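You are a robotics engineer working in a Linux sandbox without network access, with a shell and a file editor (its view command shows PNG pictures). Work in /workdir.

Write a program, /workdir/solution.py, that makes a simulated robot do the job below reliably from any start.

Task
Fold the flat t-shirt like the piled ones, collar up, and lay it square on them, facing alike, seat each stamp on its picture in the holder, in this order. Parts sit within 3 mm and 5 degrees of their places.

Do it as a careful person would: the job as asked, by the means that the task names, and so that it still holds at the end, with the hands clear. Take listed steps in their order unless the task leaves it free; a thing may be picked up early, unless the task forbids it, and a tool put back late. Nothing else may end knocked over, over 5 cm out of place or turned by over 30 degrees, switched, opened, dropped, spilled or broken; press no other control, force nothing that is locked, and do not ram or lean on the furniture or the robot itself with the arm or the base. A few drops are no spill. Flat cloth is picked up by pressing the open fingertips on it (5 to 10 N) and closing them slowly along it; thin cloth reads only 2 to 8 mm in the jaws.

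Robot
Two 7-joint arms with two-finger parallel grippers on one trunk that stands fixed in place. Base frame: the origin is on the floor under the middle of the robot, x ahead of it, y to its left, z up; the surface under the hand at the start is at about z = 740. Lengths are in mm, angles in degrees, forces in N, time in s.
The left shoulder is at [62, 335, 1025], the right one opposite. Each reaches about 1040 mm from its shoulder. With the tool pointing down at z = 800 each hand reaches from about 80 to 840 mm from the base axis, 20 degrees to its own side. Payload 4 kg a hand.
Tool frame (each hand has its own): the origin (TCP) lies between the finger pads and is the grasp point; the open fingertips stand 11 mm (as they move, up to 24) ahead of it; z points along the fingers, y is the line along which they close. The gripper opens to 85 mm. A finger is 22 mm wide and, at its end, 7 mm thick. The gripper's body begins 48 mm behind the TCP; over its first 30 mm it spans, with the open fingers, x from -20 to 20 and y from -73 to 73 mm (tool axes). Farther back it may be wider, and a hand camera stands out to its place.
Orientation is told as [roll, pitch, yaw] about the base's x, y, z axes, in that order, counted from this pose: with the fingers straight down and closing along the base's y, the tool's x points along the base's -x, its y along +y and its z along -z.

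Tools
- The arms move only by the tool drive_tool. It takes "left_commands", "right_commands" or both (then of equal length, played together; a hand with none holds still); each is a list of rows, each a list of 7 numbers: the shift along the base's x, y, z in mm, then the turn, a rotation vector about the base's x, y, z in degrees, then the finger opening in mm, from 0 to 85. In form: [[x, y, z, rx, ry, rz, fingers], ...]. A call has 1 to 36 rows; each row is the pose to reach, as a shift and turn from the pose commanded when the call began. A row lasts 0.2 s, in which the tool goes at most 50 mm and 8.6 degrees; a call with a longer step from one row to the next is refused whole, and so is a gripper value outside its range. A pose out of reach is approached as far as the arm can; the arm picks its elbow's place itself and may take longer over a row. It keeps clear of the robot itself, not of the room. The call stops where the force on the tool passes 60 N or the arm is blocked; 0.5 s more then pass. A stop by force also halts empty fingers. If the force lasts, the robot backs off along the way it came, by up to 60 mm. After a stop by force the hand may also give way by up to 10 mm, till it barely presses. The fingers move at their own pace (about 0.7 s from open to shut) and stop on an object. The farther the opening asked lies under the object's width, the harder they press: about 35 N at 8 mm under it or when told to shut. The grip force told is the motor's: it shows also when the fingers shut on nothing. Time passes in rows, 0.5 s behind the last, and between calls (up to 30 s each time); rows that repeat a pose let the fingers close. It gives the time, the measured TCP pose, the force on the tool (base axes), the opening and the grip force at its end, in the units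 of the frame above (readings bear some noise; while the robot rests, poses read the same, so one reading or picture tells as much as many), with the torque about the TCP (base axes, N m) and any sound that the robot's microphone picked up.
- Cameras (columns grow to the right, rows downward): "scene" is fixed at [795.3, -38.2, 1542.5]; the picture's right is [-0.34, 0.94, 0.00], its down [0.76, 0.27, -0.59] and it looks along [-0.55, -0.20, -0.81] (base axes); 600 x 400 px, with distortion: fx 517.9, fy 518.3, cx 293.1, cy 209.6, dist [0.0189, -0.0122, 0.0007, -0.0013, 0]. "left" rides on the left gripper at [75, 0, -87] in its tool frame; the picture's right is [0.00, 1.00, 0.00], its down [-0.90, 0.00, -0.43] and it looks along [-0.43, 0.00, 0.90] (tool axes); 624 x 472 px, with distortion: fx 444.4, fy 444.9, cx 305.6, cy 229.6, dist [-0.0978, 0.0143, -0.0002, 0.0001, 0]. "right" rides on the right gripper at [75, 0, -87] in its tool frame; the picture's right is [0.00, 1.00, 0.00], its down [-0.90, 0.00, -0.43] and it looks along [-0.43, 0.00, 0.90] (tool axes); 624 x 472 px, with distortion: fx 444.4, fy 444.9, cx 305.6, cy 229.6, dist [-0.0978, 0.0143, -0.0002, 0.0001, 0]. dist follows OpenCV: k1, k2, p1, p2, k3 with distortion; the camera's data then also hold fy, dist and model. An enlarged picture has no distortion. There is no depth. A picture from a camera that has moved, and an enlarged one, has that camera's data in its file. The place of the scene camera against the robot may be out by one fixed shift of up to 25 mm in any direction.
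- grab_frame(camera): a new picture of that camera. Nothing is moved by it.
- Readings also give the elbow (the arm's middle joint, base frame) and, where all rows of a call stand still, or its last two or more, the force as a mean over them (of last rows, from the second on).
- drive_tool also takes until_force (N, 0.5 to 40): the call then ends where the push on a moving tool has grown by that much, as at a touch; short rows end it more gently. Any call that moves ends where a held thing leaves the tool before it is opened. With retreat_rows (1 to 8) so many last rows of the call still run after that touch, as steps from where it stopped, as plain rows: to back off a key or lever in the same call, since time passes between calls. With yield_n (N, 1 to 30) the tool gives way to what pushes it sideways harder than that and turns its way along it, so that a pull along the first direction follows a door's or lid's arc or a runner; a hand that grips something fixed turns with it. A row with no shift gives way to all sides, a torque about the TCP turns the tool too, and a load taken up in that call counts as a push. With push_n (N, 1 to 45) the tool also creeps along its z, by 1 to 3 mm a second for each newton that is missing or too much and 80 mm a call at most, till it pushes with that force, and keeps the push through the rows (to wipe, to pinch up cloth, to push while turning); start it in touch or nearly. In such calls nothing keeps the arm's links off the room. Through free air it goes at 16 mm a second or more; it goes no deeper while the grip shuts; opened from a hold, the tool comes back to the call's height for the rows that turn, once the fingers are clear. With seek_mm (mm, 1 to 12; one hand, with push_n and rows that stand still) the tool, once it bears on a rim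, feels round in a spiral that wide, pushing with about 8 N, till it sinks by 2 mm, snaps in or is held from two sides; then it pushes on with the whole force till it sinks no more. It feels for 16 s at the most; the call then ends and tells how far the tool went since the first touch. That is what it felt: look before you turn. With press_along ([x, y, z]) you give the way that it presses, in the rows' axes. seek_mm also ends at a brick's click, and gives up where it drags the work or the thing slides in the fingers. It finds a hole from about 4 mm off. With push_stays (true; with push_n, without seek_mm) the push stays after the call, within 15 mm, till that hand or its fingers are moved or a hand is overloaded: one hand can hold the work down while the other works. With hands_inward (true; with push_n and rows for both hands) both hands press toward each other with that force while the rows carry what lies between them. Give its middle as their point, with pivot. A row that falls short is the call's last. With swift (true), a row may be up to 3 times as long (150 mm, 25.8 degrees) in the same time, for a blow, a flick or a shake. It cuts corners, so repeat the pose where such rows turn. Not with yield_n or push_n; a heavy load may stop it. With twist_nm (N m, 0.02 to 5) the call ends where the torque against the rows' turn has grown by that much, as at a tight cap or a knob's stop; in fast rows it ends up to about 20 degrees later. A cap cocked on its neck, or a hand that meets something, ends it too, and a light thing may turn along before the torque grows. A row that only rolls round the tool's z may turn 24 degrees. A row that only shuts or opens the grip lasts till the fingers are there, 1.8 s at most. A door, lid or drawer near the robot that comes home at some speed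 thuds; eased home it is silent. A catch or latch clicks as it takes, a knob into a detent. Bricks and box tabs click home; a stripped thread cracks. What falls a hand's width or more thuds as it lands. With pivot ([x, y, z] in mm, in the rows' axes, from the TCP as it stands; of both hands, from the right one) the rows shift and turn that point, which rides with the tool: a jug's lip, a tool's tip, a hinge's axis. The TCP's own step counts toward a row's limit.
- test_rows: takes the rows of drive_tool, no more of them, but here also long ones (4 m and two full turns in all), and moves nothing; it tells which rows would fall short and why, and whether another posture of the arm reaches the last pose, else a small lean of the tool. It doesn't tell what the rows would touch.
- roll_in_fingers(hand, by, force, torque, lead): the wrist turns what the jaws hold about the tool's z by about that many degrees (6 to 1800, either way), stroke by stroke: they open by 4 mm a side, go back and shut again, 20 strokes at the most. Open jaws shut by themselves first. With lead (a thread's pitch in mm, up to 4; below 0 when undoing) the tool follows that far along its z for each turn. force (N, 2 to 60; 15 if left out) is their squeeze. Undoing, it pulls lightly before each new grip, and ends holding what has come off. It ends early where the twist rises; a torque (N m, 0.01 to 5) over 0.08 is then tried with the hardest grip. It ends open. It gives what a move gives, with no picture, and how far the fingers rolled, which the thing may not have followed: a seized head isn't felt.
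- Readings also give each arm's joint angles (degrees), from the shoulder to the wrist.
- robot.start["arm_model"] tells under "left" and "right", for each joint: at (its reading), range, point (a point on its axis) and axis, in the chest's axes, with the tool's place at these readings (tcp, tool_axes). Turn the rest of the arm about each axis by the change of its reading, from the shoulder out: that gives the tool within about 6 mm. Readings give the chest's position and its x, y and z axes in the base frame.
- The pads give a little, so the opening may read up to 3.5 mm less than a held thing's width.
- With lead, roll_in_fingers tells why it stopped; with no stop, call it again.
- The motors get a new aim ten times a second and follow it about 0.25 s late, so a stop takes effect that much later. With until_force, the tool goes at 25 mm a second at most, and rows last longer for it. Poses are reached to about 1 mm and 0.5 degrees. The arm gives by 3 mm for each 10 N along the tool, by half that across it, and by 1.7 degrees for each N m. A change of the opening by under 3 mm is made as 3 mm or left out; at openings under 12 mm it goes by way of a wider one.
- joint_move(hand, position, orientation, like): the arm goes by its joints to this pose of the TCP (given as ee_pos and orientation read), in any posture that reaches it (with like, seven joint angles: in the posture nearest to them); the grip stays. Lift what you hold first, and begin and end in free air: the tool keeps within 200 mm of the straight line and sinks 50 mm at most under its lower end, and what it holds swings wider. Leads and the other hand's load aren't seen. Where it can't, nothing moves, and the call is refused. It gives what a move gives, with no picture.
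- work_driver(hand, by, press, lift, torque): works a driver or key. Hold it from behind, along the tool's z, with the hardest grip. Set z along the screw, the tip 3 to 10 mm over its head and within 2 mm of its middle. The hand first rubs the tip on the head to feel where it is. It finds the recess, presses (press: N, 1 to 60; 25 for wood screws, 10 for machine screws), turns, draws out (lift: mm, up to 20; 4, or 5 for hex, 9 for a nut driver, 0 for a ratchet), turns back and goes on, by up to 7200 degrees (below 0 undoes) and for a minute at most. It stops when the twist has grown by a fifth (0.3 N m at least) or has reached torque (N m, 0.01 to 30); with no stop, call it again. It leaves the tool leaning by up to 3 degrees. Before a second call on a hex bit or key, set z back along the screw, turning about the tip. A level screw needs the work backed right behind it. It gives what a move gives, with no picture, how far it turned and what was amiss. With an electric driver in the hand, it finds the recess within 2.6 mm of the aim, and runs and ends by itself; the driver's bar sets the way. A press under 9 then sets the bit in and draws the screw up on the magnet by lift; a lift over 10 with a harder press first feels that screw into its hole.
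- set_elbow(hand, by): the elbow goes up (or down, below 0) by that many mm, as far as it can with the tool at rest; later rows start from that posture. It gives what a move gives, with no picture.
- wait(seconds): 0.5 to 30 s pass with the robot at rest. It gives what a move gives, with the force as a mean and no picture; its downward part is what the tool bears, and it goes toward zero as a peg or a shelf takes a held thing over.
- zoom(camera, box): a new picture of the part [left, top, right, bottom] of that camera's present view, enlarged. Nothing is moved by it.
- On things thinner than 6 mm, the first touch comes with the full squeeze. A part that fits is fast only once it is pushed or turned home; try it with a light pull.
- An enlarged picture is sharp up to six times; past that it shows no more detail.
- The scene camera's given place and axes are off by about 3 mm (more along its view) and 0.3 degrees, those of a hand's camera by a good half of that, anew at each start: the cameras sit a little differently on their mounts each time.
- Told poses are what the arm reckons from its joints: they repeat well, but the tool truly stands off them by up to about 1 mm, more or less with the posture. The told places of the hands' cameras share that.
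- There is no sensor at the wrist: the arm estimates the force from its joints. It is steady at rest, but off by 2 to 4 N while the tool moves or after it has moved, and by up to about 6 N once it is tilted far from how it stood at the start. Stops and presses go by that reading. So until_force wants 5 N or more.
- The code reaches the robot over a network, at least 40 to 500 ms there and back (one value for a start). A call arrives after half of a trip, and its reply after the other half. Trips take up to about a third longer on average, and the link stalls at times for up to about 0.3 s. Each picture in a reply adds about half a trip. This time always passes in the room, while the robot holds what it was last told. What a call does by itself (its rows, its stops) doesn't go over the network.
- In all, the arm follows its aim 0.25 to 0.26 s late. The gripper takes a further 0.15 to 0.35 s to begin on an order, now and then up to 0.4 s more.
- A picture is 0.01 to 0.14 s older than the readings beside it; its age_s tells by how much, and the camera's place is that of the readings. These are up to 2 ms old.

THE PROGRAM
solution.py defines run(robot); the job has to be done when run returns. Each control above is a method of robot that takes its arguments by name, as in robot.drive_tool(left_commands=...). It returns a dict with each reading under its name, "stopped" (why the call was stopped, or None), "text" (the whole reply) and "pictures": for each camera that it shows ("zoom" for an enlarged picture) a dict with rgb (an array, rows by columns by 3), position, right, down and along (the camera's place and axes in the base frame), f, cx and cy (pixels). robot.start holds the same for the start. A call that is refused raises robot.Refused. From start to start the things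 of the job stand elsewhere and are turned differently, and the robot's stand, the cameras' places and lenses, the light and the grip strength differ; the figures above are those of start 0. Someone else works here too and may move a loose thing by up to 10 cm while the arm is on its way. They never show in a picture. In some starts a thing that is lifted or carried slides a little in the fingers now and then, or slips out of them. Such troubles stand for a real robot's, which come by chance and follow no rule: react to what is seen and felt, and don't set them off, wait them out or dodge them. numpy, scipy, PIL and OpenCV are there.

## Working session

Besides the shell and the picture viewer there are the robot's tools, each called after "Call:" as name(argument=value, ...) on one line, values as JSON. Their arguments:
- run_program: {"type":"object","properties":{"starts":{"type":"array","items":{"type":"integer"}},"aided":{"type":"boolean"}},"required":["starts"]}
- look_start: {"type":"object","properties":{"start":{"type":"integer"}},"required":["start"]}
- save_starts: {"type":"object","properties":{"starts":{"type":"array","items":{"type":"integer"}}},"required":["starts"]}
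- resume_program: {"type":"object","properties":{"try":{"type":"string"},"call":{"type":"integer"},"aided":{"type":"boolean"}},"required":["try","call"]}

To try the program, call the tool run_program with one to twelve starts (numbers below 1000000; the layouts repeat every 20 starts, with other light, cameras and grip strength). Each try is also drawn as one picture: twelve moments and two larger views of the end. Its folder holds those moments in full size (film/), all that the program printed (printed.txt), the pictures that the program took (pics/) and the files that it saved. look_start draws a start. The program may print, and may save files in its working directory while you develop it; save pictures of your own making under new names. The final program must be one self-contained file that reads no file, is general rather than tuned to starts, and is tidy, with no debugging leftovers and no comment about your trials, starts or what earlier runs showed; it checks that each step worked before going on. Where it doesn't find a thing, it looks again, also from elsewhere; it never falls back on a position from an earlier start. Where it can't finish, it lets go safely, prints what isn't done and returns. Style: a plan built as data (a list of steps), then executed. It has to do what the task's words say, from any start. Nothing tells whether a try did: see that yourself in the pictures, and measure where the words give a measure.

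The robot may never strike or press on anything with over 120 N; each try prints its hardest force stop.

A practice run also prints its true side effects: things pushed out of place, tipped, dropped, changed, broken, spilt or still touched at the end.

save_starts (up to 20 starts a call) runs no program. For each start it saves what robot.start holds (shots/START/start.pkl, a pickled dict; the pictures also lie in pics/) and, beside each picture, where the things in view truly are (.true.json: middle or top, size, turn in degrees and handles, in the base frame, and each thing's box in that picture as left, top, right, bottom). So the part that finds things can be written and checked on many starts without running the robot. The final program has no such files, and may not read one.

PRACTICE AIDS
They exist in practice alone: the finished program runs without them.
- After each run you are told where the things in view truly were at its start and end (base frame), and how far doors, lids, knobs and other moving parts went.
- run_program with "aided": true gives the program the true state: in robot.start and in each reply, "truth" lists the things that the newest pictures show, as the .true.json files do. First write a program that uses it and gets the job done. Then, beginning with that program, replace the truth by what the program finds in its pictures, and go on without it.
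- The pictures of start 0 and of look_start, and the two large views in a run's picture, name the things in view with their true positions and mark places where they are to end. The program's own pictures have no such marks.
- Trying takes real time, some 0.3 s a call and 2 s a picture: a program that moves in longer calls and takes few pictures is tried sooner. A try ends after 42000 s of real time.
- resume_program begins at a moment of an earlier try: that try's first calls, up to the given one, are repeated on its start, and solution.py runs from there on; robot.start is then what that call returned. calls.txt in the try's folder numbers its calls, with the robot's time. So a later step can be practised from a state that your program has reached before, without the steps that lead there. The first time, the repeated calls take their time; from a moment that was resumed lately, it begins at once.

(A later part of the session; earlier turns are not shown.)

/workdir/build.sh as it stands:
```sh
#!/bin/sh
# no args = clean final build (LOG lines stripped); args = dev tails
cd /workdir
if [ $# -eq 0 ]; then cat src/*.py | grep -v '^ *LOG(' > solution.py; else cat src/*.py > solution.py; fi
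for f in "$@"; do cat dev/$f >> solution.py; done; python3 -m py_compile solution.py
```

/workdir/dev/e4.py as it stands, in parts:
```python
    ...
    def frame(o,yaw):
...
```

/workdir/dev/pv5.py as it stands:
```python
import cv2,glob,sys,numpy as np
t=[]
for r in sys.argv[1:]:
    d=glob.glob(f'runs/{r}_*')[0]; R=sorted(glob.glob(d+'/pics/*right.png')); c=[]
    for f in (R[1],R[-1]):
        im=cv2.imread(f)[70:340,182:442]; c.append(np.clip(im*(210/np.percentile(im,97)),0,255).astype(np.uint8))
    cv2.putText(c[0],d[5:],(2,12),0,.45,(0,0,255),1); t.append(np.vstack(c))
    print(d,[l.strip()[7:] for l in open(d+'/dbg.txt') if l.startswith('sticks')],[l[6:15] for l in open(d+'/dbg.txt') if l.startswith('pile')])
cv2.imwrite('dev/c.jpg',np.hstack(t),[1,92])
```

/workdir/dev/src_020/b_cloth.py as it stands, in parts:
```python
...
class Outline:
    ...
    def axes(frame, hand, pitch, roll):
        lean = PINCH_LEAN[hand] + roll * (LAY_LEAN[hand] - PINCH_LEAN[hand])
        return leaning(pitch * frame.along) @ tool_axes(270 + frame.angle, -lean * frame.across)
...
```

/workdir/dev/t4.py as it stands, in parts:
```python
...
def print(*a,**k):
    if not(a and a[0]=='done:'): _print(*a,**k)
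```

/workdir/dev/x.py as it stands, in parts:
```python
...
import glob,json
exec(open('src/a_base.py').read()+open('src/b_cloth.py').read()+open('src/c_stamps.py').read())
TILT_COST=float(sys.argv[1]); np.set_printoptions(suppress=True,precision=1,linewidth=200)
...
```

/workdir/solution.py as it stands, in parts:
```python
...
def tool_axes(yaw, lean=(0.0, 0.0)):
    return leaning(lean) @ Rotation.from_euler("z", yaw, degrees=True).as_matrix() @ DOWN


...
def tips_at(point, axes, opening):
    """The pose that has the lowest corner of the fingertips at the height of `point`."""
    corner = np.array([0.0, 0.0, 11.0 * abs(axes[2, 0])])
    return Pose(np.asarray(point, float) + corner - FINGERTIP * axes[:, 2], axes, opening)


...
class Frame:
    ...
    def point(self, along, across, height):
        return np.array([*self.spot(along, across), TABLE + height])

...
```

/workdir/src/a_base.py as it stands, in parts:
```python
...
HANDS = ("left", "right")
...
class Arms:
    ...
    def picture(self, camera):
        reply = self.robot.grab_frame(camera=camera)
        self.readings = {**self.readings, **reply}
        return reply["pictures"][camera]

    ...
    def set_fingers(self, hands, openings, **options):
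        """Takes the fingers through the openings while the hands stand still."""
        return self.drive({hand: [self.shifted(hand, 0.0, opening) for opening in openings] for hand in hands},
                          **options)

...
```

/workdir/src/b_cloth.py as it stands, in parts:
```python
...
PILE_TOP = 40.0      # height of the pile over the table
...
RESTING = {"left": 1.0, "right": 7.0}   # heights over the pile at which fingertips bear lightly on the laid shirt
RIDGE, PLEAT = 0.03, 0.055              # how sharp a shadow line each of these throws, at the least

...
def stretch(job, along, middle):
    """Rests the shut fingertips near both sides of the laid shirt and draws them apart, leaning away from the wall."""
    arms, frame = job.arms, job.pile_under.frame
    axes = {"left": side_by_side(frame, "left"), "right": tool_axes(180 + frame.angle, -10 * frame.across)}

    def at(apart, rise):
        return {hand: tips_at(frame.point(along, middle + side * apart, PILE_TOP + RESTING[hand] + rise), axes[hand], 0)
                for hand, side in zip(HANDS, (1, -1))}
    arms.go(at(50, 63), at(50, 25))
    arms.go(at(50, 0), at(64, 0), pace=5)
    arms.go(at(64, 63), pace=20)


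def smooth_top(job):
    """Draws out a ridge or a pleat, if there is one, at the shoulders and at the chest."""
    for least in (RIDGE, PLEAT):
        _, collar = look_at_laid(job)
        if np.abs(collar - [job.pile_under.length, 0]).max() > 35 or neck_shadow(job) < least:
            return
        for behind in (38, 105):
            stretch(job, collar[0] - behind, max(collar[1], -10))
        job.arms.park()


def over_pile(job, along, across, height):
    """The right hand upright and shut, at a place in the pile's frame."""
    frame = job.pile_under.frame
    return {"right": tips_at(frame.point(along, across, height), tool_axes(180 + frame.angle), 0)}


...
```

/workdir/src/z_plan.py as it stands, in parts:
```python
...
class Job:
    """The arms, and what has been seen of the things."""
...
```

Call:
resume_program(try="076_start324", call=56, aided=true)

```text
start 324: the program ran to its end; ended at 219 s after 35 calls; force stops 0; side effects: none; picture: runs/080_start324/film.png
truly, at the start (base frame, mm): stamped yellow t-shirt middle [490.0, 140.0, 742.0], its own corners (two of the hem, then the upper outer ends) [[258.0, 306.0, 742.0], [259.0, -27.0, 742.0], [606.0, -112.0, 743.0], [604.0, 393.0, 743.0]], the middle of its top edge [693.0, 141.0, 742.0], 100% lying open; wooden coffee stamp middle [259.0, -128.0, 749.0], turned -92.0 degrees; wooden cup stamp middle [374.0, -185.0, 749.0], turned -91.0 degrees; wooden steam stamp middle [454.0, -160.0, 749.0], turned -83.0 degrees; blue stamp holder middle [560.0, -350.0, 747.0], turned -90.0 degrees; folded yellow t-shirt middle [359.0, -355.0, 771.0], turned -84.0 degrees; folded yellow t-shirt middle [371.0, -347.0, 750.0], turned -87.0 degrees; brown ink cube middle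 [670.0, -400.0, 749.0], turned -90.0 degrees
truly, at the end (base frame, mm): stamped yellow t-shirt middle [380.0, -357.0, 798.0], its own corners (two of the hem, then the upper outer ends) [[447.0, -230.0, 749.0], [459.0, -402.0, 783.0], [445.0, -343.0, 782.0], [358.0, -274.0, 804.0]], the middle of its top edge [450.0, -345.0, 787.0], 25% lying open; wooden coffee stamp middle [259.0, -128.0, 749.0], turned -92.0 degrees; wooden cup stamp middle [374.0, -185.0, 749.0], turned -91.0 degrees; wooden steam stamp middle [454.0, -160.0, 749.0], turned -83.0 degrees; folded yellow t-shirt middle [359.0, -355.0, 771.0], turned -84.0 degrees; folded yellow t-shirt middle [371.0, -347.0, 750.0], turned -87.0 degrees; blue stamp holder middle [560.0, -350.0, 747.0], turned -90.0 degrees; brown ink cube middle [670.0, -400.0, 749.0], turned -90.0 degrees
laid shirt: edges within 22 mm and size within 41 mm of the pile's, collar 4 mm off its middle
not done: the shirt is not quite square on the pile
not done: the shirt does not lie smooth at its collar
```

```bash
cd /workdir && ./build.sh; python3 dev/pv5.py $(ls runs | cut -d_ -f1 | uniq | awk '$1>=79')
```

```text
runs/079_start352 ['pleat 0.137', 'pleat 0.008', 'out 10 at 195, collar 5', 'pleat 0.013'] ['236 x 183', '233 x 189', '232 x 190', '232 x 189']
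runs/080_start324 ['pleat 0.117', 'pleat 0.081', 'out 18 at 185, collar 1', 'out 18 at 198, collar 0', 'pleat 0.056'] ['234 x 193', '221 x 221', '223 x 226', '224 x 226', '223 x 226']
```

View /workdir/dev/c.jpg

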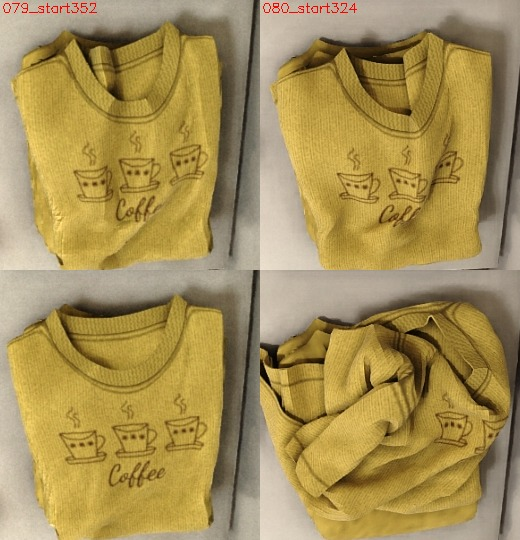

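```bash
cd /workdir; grep -v find_clo runs/080_start324/dbg.txt | sed 's/E [-0-9 ]*j7 [-0-9]*//g' | cut -c1-150 | head -12; echo; grep -v find_clo runs/076_start324/dbg.txt | sed 's/E [-0-9 ]*j7 [-0-9]*//g' | cut -c1-150 | head -10; ls runs/080_start324/film; sed -n '56,70p' runs/080_start324/calls.txt | tr '\n' ';'; python3 - <<'E'
import cv2,glob,numpy as np
R=sorted(glob.glob('runs/080_start324/pics/*right.png')); print([r[-13:-10] for r in R])
t=[]
for f in (R[1],R[3],R[5]):
    im=cv2.resize(cv2.imread(f)[40:360,142:462],None,fx=1.4,fy=1.4,interpolation=cv2.INTER_CUBIC); t.append(np.clip(im*(210/np.percentile(im,97)),0,255).astype(np.uint8))
cv2.imwrite('dev/c.jpg',np.hstack(t))
E
```

```text
pile: 234 x 193 mm at 363, -356, turned 4.6 degrees
sticks pleat 0.117
  #stretch t152 w862 l 436 -293 812 F -2 -0 -1 op 0.0  | r 446 -392 812 F -0 2 -0 op 0.0  
  #stretch t154 w896 l 435 -280 792 F -1 -6 9 op 0.0  | r 449 -403 788 F 0 5 5 op 0.0  
  #stretch t156 w912 l 435 -273 843 F -3 1 1 op 0.0  | r 448 -407 849 F 1 1 0 op 0.0  
  #stretch t158 w917 l 369 -299 811 F -1 0 1 op 0.0  | r 379 -399 811 F -1 -0 1 op 0.0  
  #stretch t160 w949 l 367 -290 794 F -2 -5 8 op 0.0  | r 381 -409 790 F -1 6 8 op 0.0  
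  #stretch t162 w969 l 368 -281 843 F -2 -4 -2 op 0.0  | r 382 -414 848 F 0 4 0 op 0.0  
  #rise t163 w982 l 368 -281 920 F -1 -3 0 op 0.0  | r 381 -414 920 F 0 4 1 op 0.0  
  #park t168 w999 l 480 200 1057 F -3 -0 -0 op 85.2  | r 451 -261 1035 F -0 1 -1 op 84.8  
pile: 221 x 221 mm at 371, -352, turned 7.6 degrees
sticks pleat 0.081

pile: 234 x 193 mm at 363, -356, turned 4.6 degrees
sticks pleat 0.118
  #smooth_t t152 w15 l 436 -293 811 F -2 -0 -2 op 0.0  | r 447 -392 812 F -1 1 0 op 0.0  
  #smooth_t t155 w45 l 435 -282 792 F -1 -4 5 op 0.0  | r 448 -405 789 F -1 3 4 op 0.0  
  #smooth_t t157 w60 l 434 -276 844 F -2 -1 -1 op 0.0  | r 447 -408 848 F 1 1 -0 op 0.0  
  #smooth_t t158 w65 l 369 -300 812 F -2 -1 1 op 0.0  | r 379 -399 812 F 0 1 0 op 0.0  
  #smooth_t t161 w95 l 369 -291 794 F -0 -7 8 op 0.0  | r 382 -410 790 F -1 6 6 op 0.0  
  #smooth_t t163 w114 l 368 -281 842 F -2 1 0 op 0.0  | r 381 -416 847 F -0 1 1 op 0.0  
  #rise t165 w116 l 367 -280 920 F -2 1 0 op 0.0  | r 380 -415 920 F 1 1 -0 op 0.0  
  #park t169 w118 l 480 200 1056 F -2 -0 1 op 85.2  | r 450 -260 1036 F 0 1 1 op 84.8  
00_0s.png
01_21s.png
02_44s.png
03_56s.png
04_79s.png
05_91s.png
06_112s.png
07_125s.png
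08_152s.png
09_170s.png
10_203s.png
11_219s.png
56 145.2 s grab_frame;57 146.5 s drive_tool;58 146.8 s grab_frame;59 147.5 s grab_frame;60 151.7 s drive_tool;61 154.3 s drive_tool;62 156.0 s drive_tool;63 157.6 s drive_tool;64 160.2 s drive_tool;65 161.8 s drive_tool;66 163.4 s drive_tool;67 167.6 s drive_tool;68 170.4 s drive_tool;69 170.8 s grab_frame;70 171.3 s grab_frame;['076', '078', '079', '092', '093', '105', '111', '117', '118']
```

View /workdir/dev/c.jpg

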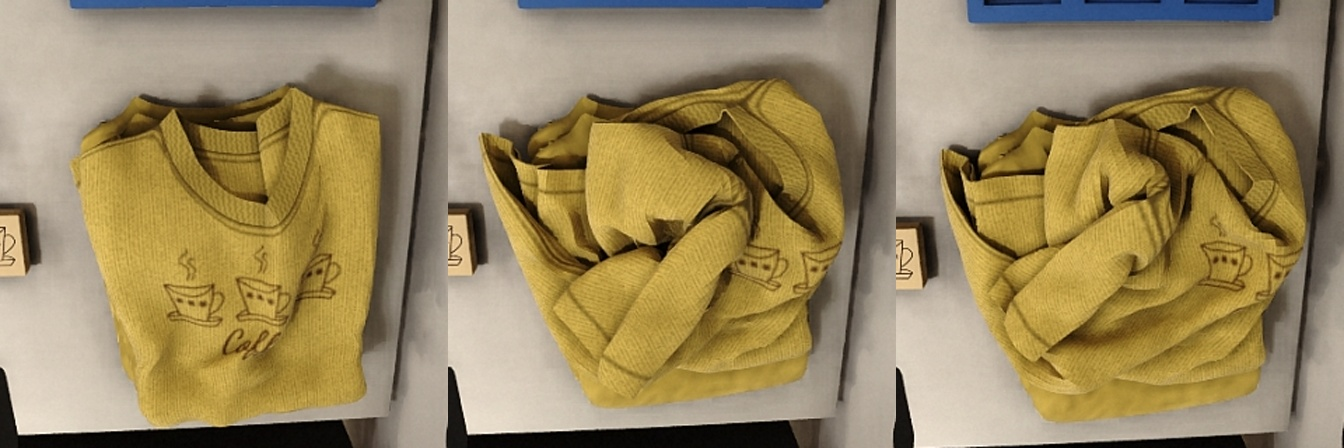

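```bash
cd /workdir && cat > dev/t17.py <<'E'

def run(robot):
    job=Job(robot); arms=job.arms; arms.asked={h:0 for h in HANDS}
    def shots():
        arms.picture('left'); arms.picture('right')
    shots()
    arms.set_fingers(HANDS,[20]); robot.wait(seconds=1)
    shots()
E
./build.sh dbg.py t17.py
```

```text
(no output)
```

Call:
resume_program(try="080_start324", call=62, aided=true)

```text
start 324: the program ran to its end; ended at 162 s after 6 calls; force stops 0; side effects: none; picture: runs/081_start324/film.png
truly, at the start (base frame, mm): stamped yellow t-shirt middle [490.0, 140.0, 742.0], its own corners (two of the hem, then the upper outer ends) [[258.0, 306.0, 742.0], [259.0, -27.0, 742.0], [606.0, -112.0, 743.0], [604.0, 393.0, 743.0]], the middle of its top edge [693.0, 141.0, 742.0], 100% lying open; wooden coffee stamp middle [259.0, -128.0, 749.0], turned -92.0 degrees; wooden cup stamp middle [374.0, -185.0, 749.0], turned -91.0 degrees; wooden steam stamp middle [454.0, -160.0, 749.0], turned -83.0 degrees; blue stamp holder middle [560.0, -350.0, 747.0], turned -90.0 degrees; folded yellow t-shirt middle [359.0, -355.0, 771.0], turned -84.0 degrees; folded yellow t-shirt middle [371.0, -347.0, 750.0], turned -87.0 degrees; brown ink cube middle [670.0, -400.0, 749.0], turned -90.0 degrees
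truly, at the end (base frame, mm): stamped yellow t-shirt middle [358.0, -353.0, 796.0], its own corners (two of the hem, then the upper outer ends) [[451.0, -268.0, 780.0], [459.0, -395.0, 783.0], [407.0, -300.0, 805.0], [406.0, -375.0, 787.0]], the middle of its top edge [464.0, -353.0, 783.0], 26% lying open; wooden coffee stamp middle [259.0, -128.0, 749.0], turned -92.0 degrees; wooden cup stamp middle [374.0, -185.0, 749.0], turned -91.0 degrees; wooden steam stamp middle [454.0, -160.0, 749.0], turned -83.0 degrees; folded yellow t-shirt middle [359.0, -355.0, 771.0], turned -84.0 degrees; folded yellow t-shirt middle [371.0, -347.0, 750.0], turned -87.0 degrees; blue stamp holder middle [560.0, -350.0, 747.0], turned -90.0 degrees; brown ink cube middle [670.0, -400.0, 749.0], turned -90.0 degrees
```

```bash
cd /workdir && ./build.sh; python3 - <<'E'
import cv2,glob,numpy as np
d=sorted(glob.glob('runs/*'))[-1]; print(d)
rows=[]
for c in ('left','right'):
    R=sorted(glob.glob(d+f'/pics/*{c}.png'))[-2:]
    rows+= [cv2.resize(np.clip(im*(210/np.percentile(im,97)),0,255).astype(np.uint8),(468,354),interpolation=cv2.INTER_AREA) for im in map(cv2.imread,R)]
cv2.imwrite('dev/c.jpg',np.vstack([np.hstack(rows[:2]),np.hstack(rows[2:])]))
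E
```

```text
runs/081_start324
```

View /workdir/dev/c.jpg

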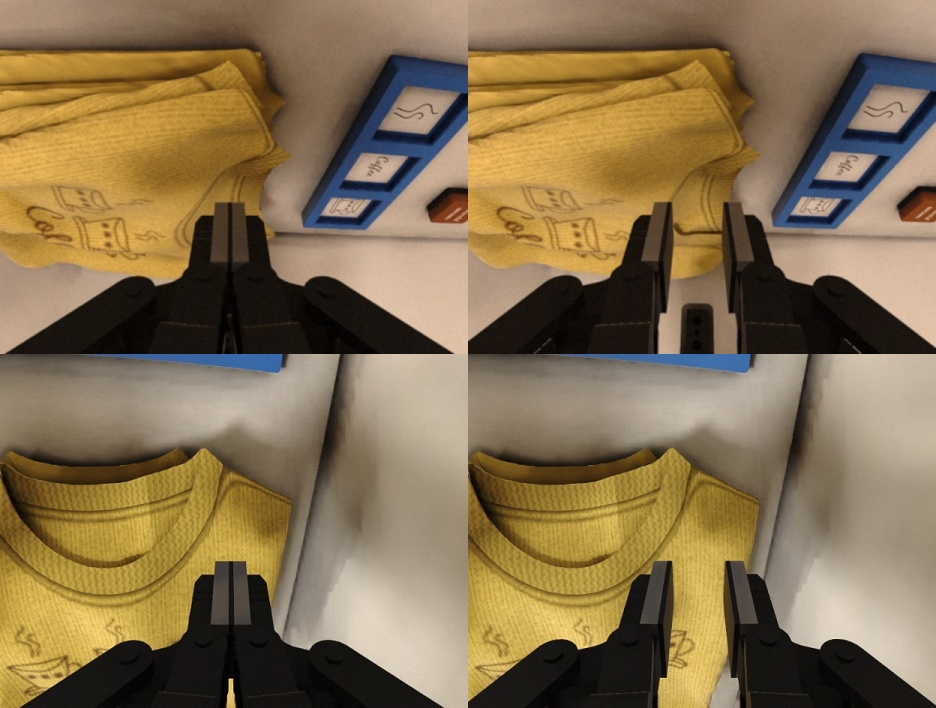

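```bash
cd /workdir && ./build.sh dbg.py t17.py
```

```text
(no output)
```

Call:
resume_program(try="080_start324", call=65, aided=true)

```text
start 324: the program ran to its end; ended at 167 s after 6 calls; force stops 0; side effects: none; picture: runs/082_start324/film.png
truly, at the start (base frame, mm): stamped yellow t-shirt middle [490.0, 140.0, 742.0], its own corners (two of the hem, then the upper outer ends) [[258.0, 306.0, 742.0], [259.0, -27.0, 742.0], [606.0, -112.0, 743.0], [604.0, 393.0, 743.0]], the middle of its top edge [693.0, 141.0, 742.0], 100% lying open; wooden coffee stamp middle [259.0, -128.0, 749.0], turned -92.0 degrees; wooden cup stamp middle [374.0, -185.0, 749.0], turned -91.0 degrees; wooden steam stamp middle [454.0, -160.0, 749.0], turned -83.0 degrees; blue stamp holder middle [560.0, -350.0, 747.0], turned -90.0 degrees; folded yellow t-shirt middle [359.0, -355.0, 771.0], turned -84.0 degrees; folded yellow t-shirt middle [371.0, -347.0, 750.0], turned -87.0 degrees; brown ink cube middle [670.0, -400.0, 749.0], turned -90.0 degrees
truly, at the end (base frame, mm): stamped yellow t-shirt middle [358.0, -349.0, 796.0], its own corners (two of the hem, then the upper outer ends) [[452.0, -267.0, 781.0], [459.0, -393.0, 783.0], [408.0, -299.0, 803.0], [407.0, -375.0, 787.0]], the middle of its top edge [463.0, -350.0, 783.0], 26% lying open; wooden coffee stamp middle [259.0, -128.0, 749.0], turned -92.0 degrees; wooden cup stamp middle [374.0, -185.0, 749.0], turned -91.0 degrees; wooden steam stamp middle [454.0, -160.0, 749.0], turned -83.0 degrees; folded yellow t-shirt middle [359.0, -355.0, 771.0], turned -84.0 degrees; folded yellow t-shirt middle [371.0, -347.0, 750.0], turned -87.0 degrees; blue stamp holder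 middle [560.0, -350.0, 747.0], turned -90.0 degrees; brown ink cube middle [670.0, -400.0, 749.0], turned -90.0 degrees
```

```bash
cd /workdir && ./build.sh; cat > dev/pv6.py <<'E'
import cv2,glob,numpy as np
d=sorted(glob.glob('runs/*'))[-1]; print(d)
rows=[]
for c in ('left','right'):
    R=sorted(glob.glob(d+f'/pics/*{c}.png'))[-2:]
    rows+= [cv2.resize(np.clip(im*(210/np.percentile(im,97)),0,255).astype(np.uint8),(468,354),interpolation=cv2.INTER_AREA) for im in map(cv2.imread,R)]
cv2.imwrite('dev/c.jpg',np.vstack([np.hstack(rows[:2]),np.hstack(rows[2:])]))
E
python3 dev/pv6.py
```

```text
runs/082_start324
```

View /workdir/dev/c.jpg

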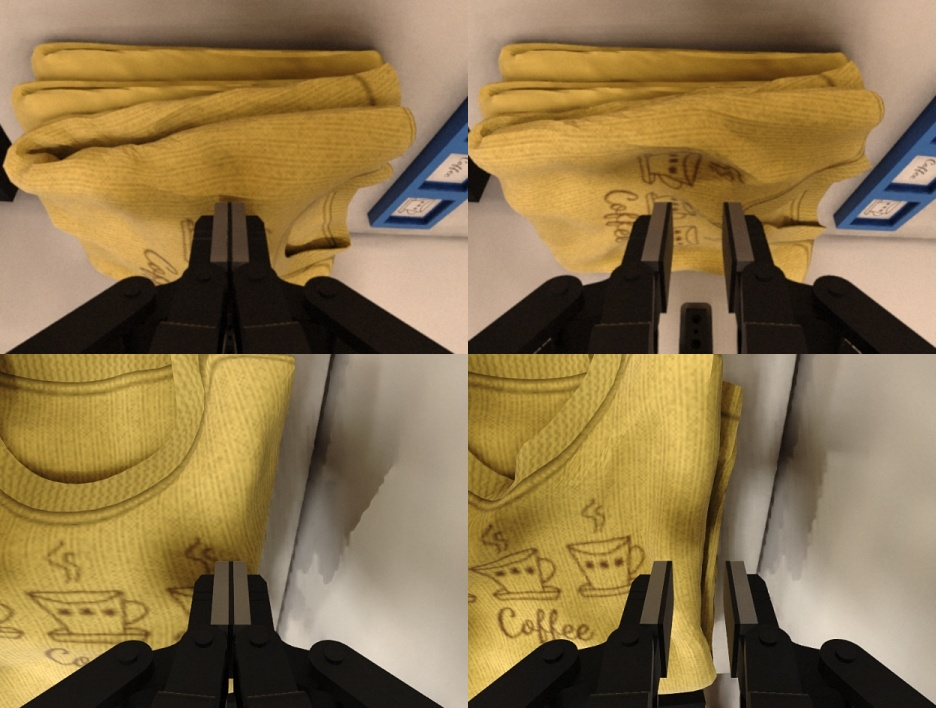

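```bash
cd /workdir
python3 - <<'E'
p='src/b_cloth.py'; s=open(p).read()
def rep(a,b):
    global s
    assert s.count(a)==1,a
    s=s.replace(a,b)
rep('''RIDGE, PLEAT = 0.03''','''AJAR = 20.0                             # opening of the fingers meanwhile, since shut ones would nip the cloth
RIDGE, PLEAT = 0.03''')
rep('Rests the shut fingertips near both sides','Rests the fingertips near both sides')
rep('''        return {hand: tips_at(frame.point(along, middle + side * apart, PILE_TOP + RESTING[hand] + rise), axes[hand], 0)
                for hand, side in zip(HANDS, (1, -1))}
''','''        return {hand: tips_at(frame.point(along, middle + side * apart, PILE_TOP + RESTING[hand] + rise),
                              axes[hand], AJAR) for hand, side in zip(HANDS, (1, -1))}
''')
rep('max(collar[1], -10))','max(collar[1], -6))')
rep('''    """The right hand upright and shut, at a place in the pile's frame."""''','''    """The right hand upright, with its right fingertip at a place in the pile's frame."""''')
rep('tips_at(frame.point(along, across, height), tool_axes(180 + frame.angle), 0)}','tips_at(frame.point(along, across + AJAR / 2, height), tool_axes(180 + frame.angle), AJAR)}')
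open(p,'w').write(s)
E
./build.sh; awk 'length>120' solution.py | wc -l; ./build.sh dbg.py t16.py
```

```text
0
```

Call:
resume_program(try="074_start342", call=53, aided=true)

```text
start 342: the program crashed; ended at 155 s after 17 calls; force stops 0; side effects: none; picture: runs/083_start342/film.png
truly, at the start (base frame, mm): stamped yellow t-shirt middle [481.0, 70.0, 742.0], its own corners (two of the hem, then the upper outer ends) [[250.0, 237.0, 742.0], [250.0, -96.0, 742.0], [596.0, -182.0, 743.0], [596.0, 322.0, 743.0]], the middle of its top edge [684.0, 70.0, 742.0], 100% lying open; wooden coffee stamp middle [276.0, -163.0, 749.0], turned -91.0 degrees; wooden cup stamp middle [361.0, -183.0, 749.0], turned -90.0 degrees; wooden steam stamp middle [466.0, -166.0, 749.0], turned -100.0 degrees; folded yellow t-shirt middle [359.0, -340.0, 771.0], turned -97.0 degrees; folded yellow t-shirt middle [369.0, -344.0, 750.0], turned -100.0 degrees; blue stamp holder middle [560.0, -350.0, 747.0], turned -90.0 degrees; brown ink cube middle [670.0, -400.0, 749.0], turned -90.0 degrees
truly, at the end (base frame, mm): stamped yellow t-shirt middle [386.0, -270.0, 792.0], its own corners (two of the hem, then the upper outer ends) [[479.0, -306.0, 798.0], [457.0, -385.0, 783.0], [441.0, -323.0, 807.0], [438.0, -301.0, 801.0]], the middle of its top edge [472.0, -244.0, 747.0], 24% lying open; wooden coffee stamp middle [276.0, -163.0, 749.0], turned -91.0 degrees; wooden cup stamp middle [361.0, -183.0, 749.0], turned -90.0 degrees; wooden steam stamp middle [466.0, -166.0, 749.0], turned -100.0 degrees; folded yellow t-shirt middle [359.0, -340.0, 771.0], turned -97.0 degrees; folded yellow t-shirt middle [369.0, -344.0, 750.0], turned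 -100.0 degrees; blue stamp holder middle [560.0, -350.0, 747.0], turned -90.0 degrees; brown ink cube middle [670.0, -400.0, 749.0], turned -90.0 degrees
laid shirt: edges within 89 mm and size within 82 mm of the pile's, collar 27 mm off its middle
Traceback (most recent call last):
  File "solution.py", line 1328, in run
    smooth_top(job); tidy_edge(job); check_pile(job)
                                     ~~~~~~~~~~^^^^^
  File "solution.py", line 649, in check_pile
    raise Trouble("the shirt does not lie folded on the pile")
<run_path>.Trouble: the shirt does not lie folded on the pile
```

Call:
resume_program(try="075_start351", call=57, aided=true)

```text
start 351: the program ran to its end; ended at 174 s after 19 calls; force stops 0; side effects: none; picture: runs/084_start351/film.png
truly, at the start (base frame, mm): stamped yellow t-shirt middle [481.0, 20.0, 742.0], its own corners (two of the hem, then the upper outer ends) [[249.0, 187.0, 742.0], [250.0, -146.0, 742.0], [596.0, -232.0, 743.0], [596.0, 273.0, 743.0]], the middle of its top edge [684.0, 20.0, 742.0], 100% lying open; wooden coffee stamp middle [288.0, -182.0, 749.0], turned -112.0 degrees; wooden cup stamp middle [368.0, -222.0, 749.0], turned -92.0 degrees; wooden steam stamp middle [451.0, -185.0, 749.0], turned -74.0 degrees; blue stamp holder middle [560.0, -400.0, 747.0], turned -90.0 degrees; folded yellow t-shirt middle [355.0, -395.0, 771.0], turned -93.0 degrees; folded yellow t-shirt middle [365.0, -395.0, 750.0], turned -96.0 degrees; brown ink cube middle [670.0, -450.0, 749.0], turned -90.0 degrees
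truly, at the end (base frame, mm): stamped yellow t-shirt middle [356.0, -394.0, 794.0], its own corners (two of the hem, then the upper outer ends) [[453.0, -357.0, 788.0], [457.0, -486.0, 787.0], [412.0, -344.0, 797.0], [396.0, -410.0, 787.0]], the middle of its top edge [466.0, -382.0, 783.0], 28% lying open; wooden coffee stamp middle [288.0, -182.0, 749.0], turned -112.0 degrees; wooden cup stamp middle [368.0, -222.0, 749.0], turned -92.0 degrees; wooden steam stamp middle [451.0, -185.0, 749.0], turned -74.0 degrees; folded yellow t-shirt middle [355.0, -395.0, 771.0], turned -93.0 degrees; folded yellow t-shirt middle [365.0, -395.0, 750.0], turned -96.0 degrees; blue stamp holder middle [560.0, -400.0, 747.0], turned -90.0 degrees
laid shirt: edges within 13 mm and size within 21 mm of the pile's, collar 22 mm off its middle
```

Call:
resume_program(try="077_start318", call=56, aided=true)

```text
start 318: the program ran to its end; ended at 178 s after 24 calls; force stops 0; side effects: none; picture: runs/085_start318/film.png
truly, at the start (base frame, mm): stamped yellow t-shirt middle [493.0, 132.0, 742.0], its own corners (two of the hem, then the upper outer ends) [[257.0, 292.0, 742.0], [266.0, -41.0, 742.0], [615.0, -117.0, 743.0], [601.0, 388.0, 743.0]], the middle of its top edge [696.0, 138.0, 742.0], 100% lying open; wooden coffee stamp middle [252.0, -191.0, 749.0], turned -86.0 degrees; wooden cup stamp middle [333.0, -161.0, 749.0], turned -97.0 degrees; wooden steam stamp middle [419.0, -169.0, 749.0], turned -104.0 degrees; folded yellow t-shirt middle [353.0, -362.0, 771.0], turned -89.0 degrees; blue stamp holder middle [560.0, -350.0, 747.0], turned -90.0 degrees; folded yellow t-shirt middle [363.0, -358.0, 750.0], turned -92.0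 degrees; brown ink cube middle [670.0, -400.0, 749.0], turned -90.0 degrees
truly, at the end (base frame, mm): stamped yellow t-shirt middle [355.0, -354.0, 796.0], its own corners (two of the hem, then the upper outer ends) [[465.0, -302.0, 792.0], [443.0, -402.0, 783.0], [395.0, -300.0, 796.0], [392.0, -374.0, 787.0]], the middle of its top edge [464.0, -336.0, 783.0], 25% lying open; wooden coffee stamp middle [252.0, -191.0, 749.0], turned -86.0 degrees; wooden cup stamp middle [333.0, -161.0, 749.0], turned -97.0 degrees; wooden steam stamp middle [419.0, -169.0, 749.0], turned -104.0 degrees; folded yellow t-shirt middle [353.0, -361.0, 771.0], turned -89.0 degrees; folded yellow t-shirt middle [363.0, -358.0, 750.0], turned -92.0 degrees; blue stamp holder middle [560.0, -350.0, 747.0], turned -90.0 degrees; brown ink cube middle [670.0, -400.0, 749.0], turned -90.0 degrees
laid shirt: edges within 9 mm and size within 7 mm of the pile's, collar 16 mm off its middle
not done: the shirt does not lie smooth at its collar
```

Call:
resume_program(try="080_start324", call=56, aided=true)

```text
start 324: the program ran to its end; ended at 186 s after 24 calls; force stops 0; side effects: none; picture: runs/086_start324/film.png
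truly, at the start (base frame, mm): stamped yellow t-shirt middle [490.0, 140.0, 742.0], its own corners (two of the hem, then the upper outer ends) [[258.0, 306.0, 742.0], [259.0, -27.0, 742.0], [606.0, -112.0, 743.0], [604.0, 393.0, 743.0]], the middle of its top edge [693.0, 141.0, 742.0], 100% lying open; wooden coffee stamp middle [259.0, -128.0, 749.0], turned -92.0 degrees; wooden cup stamp middle [374.0, -185.0, 749.0], turned -91.0 degrees; wooden steam stamp middle [454.0, -160.0, 749.0], turned -83.0 degrees; blue stamp holder middle [560.0, -350.0, 747.0], turned -90.0 degrees; folded yellow t-shirt middle [359.0, -355.0, 771.0], turned -84.0 degrees; folded yellow t-shirt middle [371.0, -347.0, 750.0], turned -87.0 degrees; brown ink cube middle [670.0, -400.0, 749.0], turned -90.0 degrees
truly, at the end (base frame, mm): stamped yellow t-shirt middle [358.0, -355.0, 795.0], its own corners (two of the hem, then the upper outer ends) [[456.0, -286.0, 784.0], [458.0, -394.0, 783.0], [408.0, -302.0, 809.0], [406.0, -377.0, 787.0]], the middle of its top edge [461.0, -353.0, 784.0], 25% lying open; wooden coffee stamp middle [259.0, -128.0, 749.0], turned -92.0 degrees; wooden cup stamp middle [374.0, -185.0, 749.0], turned -91.0 degrees; wooden steam stamp middle [454.0, -160.0, 749.0], turned -83.0 degrees; folded yellow t-shirt middle [359.0, -355.0, 771.0], turned -84.0 degrees; folded yellow t-shirt middle [371.0, -347.0, 750.0], turned -87.0 degrees; blue stamp holder middle [560.0, -350.0, 747.0], turned -90.0 degrees; brown ink cube middle [670.0, -400.0, 749.0], turned -90.0 degrees
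laid shirt: edges within 12 mm and size within 12 mm of the pile's, collar 8 mm off its middle
not done: the shirt does not lie smooth at its collar
```

```bash
cd /workdir && ./build.sh; python3 dev/pv5.py $(ls runs | cut -d_ -f1 | uniq | awk '$1>=83'); for d in runs/08[3-6]*; do grep -h stretch $d/dbg.txt | sed 's/E [-0-9 ]*j7 [-0-9]*//g;s/op [0-9.]*//g' | awk 'NR%3==2' | cut -c21-110; done
```

```text
runs/083_start342 ['pleat 0.251', 'out 90 at 114, collar 80'] ['227 x 178', '218 x 272', '220 x 273', '220 x 273']
runs/084_start351 ['pleat 0.039', 'pleat 0.014', 'out 9 at 181, collar 23', 'pleat 0.013'] ['239 x 192', '234 x 207', '234 x 208', '233 x 208']
runs/085_start318 ['pleat 0.190', 'pleat 0.050', 'out 15 at 195, collar 24', 'out 8 at 151, collar 21', 'pleat 0.173'] ['234 x 189', '231 x 198', '231 x 199', '231 x 193', '231 x 193']
runs/086_start324 ['pleat 0.114', 'pleat 0.042', 'out 11 at 197, collar -3', 'out 3 at 133, collar -3', 'pleat 0.102'] ['233 x 193', '228 x 204', '228 x 204', '230 x 194', '229 x 194']
2 l 457 -288 792 F -0 1 5   | r 442 -410 790 F 0 8 9   
3 l 388 -283 793 F 0 -2 5   | r 376 -400 791 F 2 9 12   
 l 454 -328 791 F -1 -4 6   | r 447 -451 788 F 0 3 6   
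9 l 386 -327 792 F -2 -9 4   | r 380 -446 790 F -3 4 10   
0 l 447 -287 792 F 1 -6 7   | r 449 -410 788 F 1 3 1   
5 l 380 -287 793 F -1 -7 6   | r 383 -407 792 F 1 9 13   
l 435 -282 793 F -2 -5 8   | r 448 -404 788 F -0 5 5   
 l 368 -292 795 F 0 -5 8   | r 382 -408 791 F -1 9 12   
```

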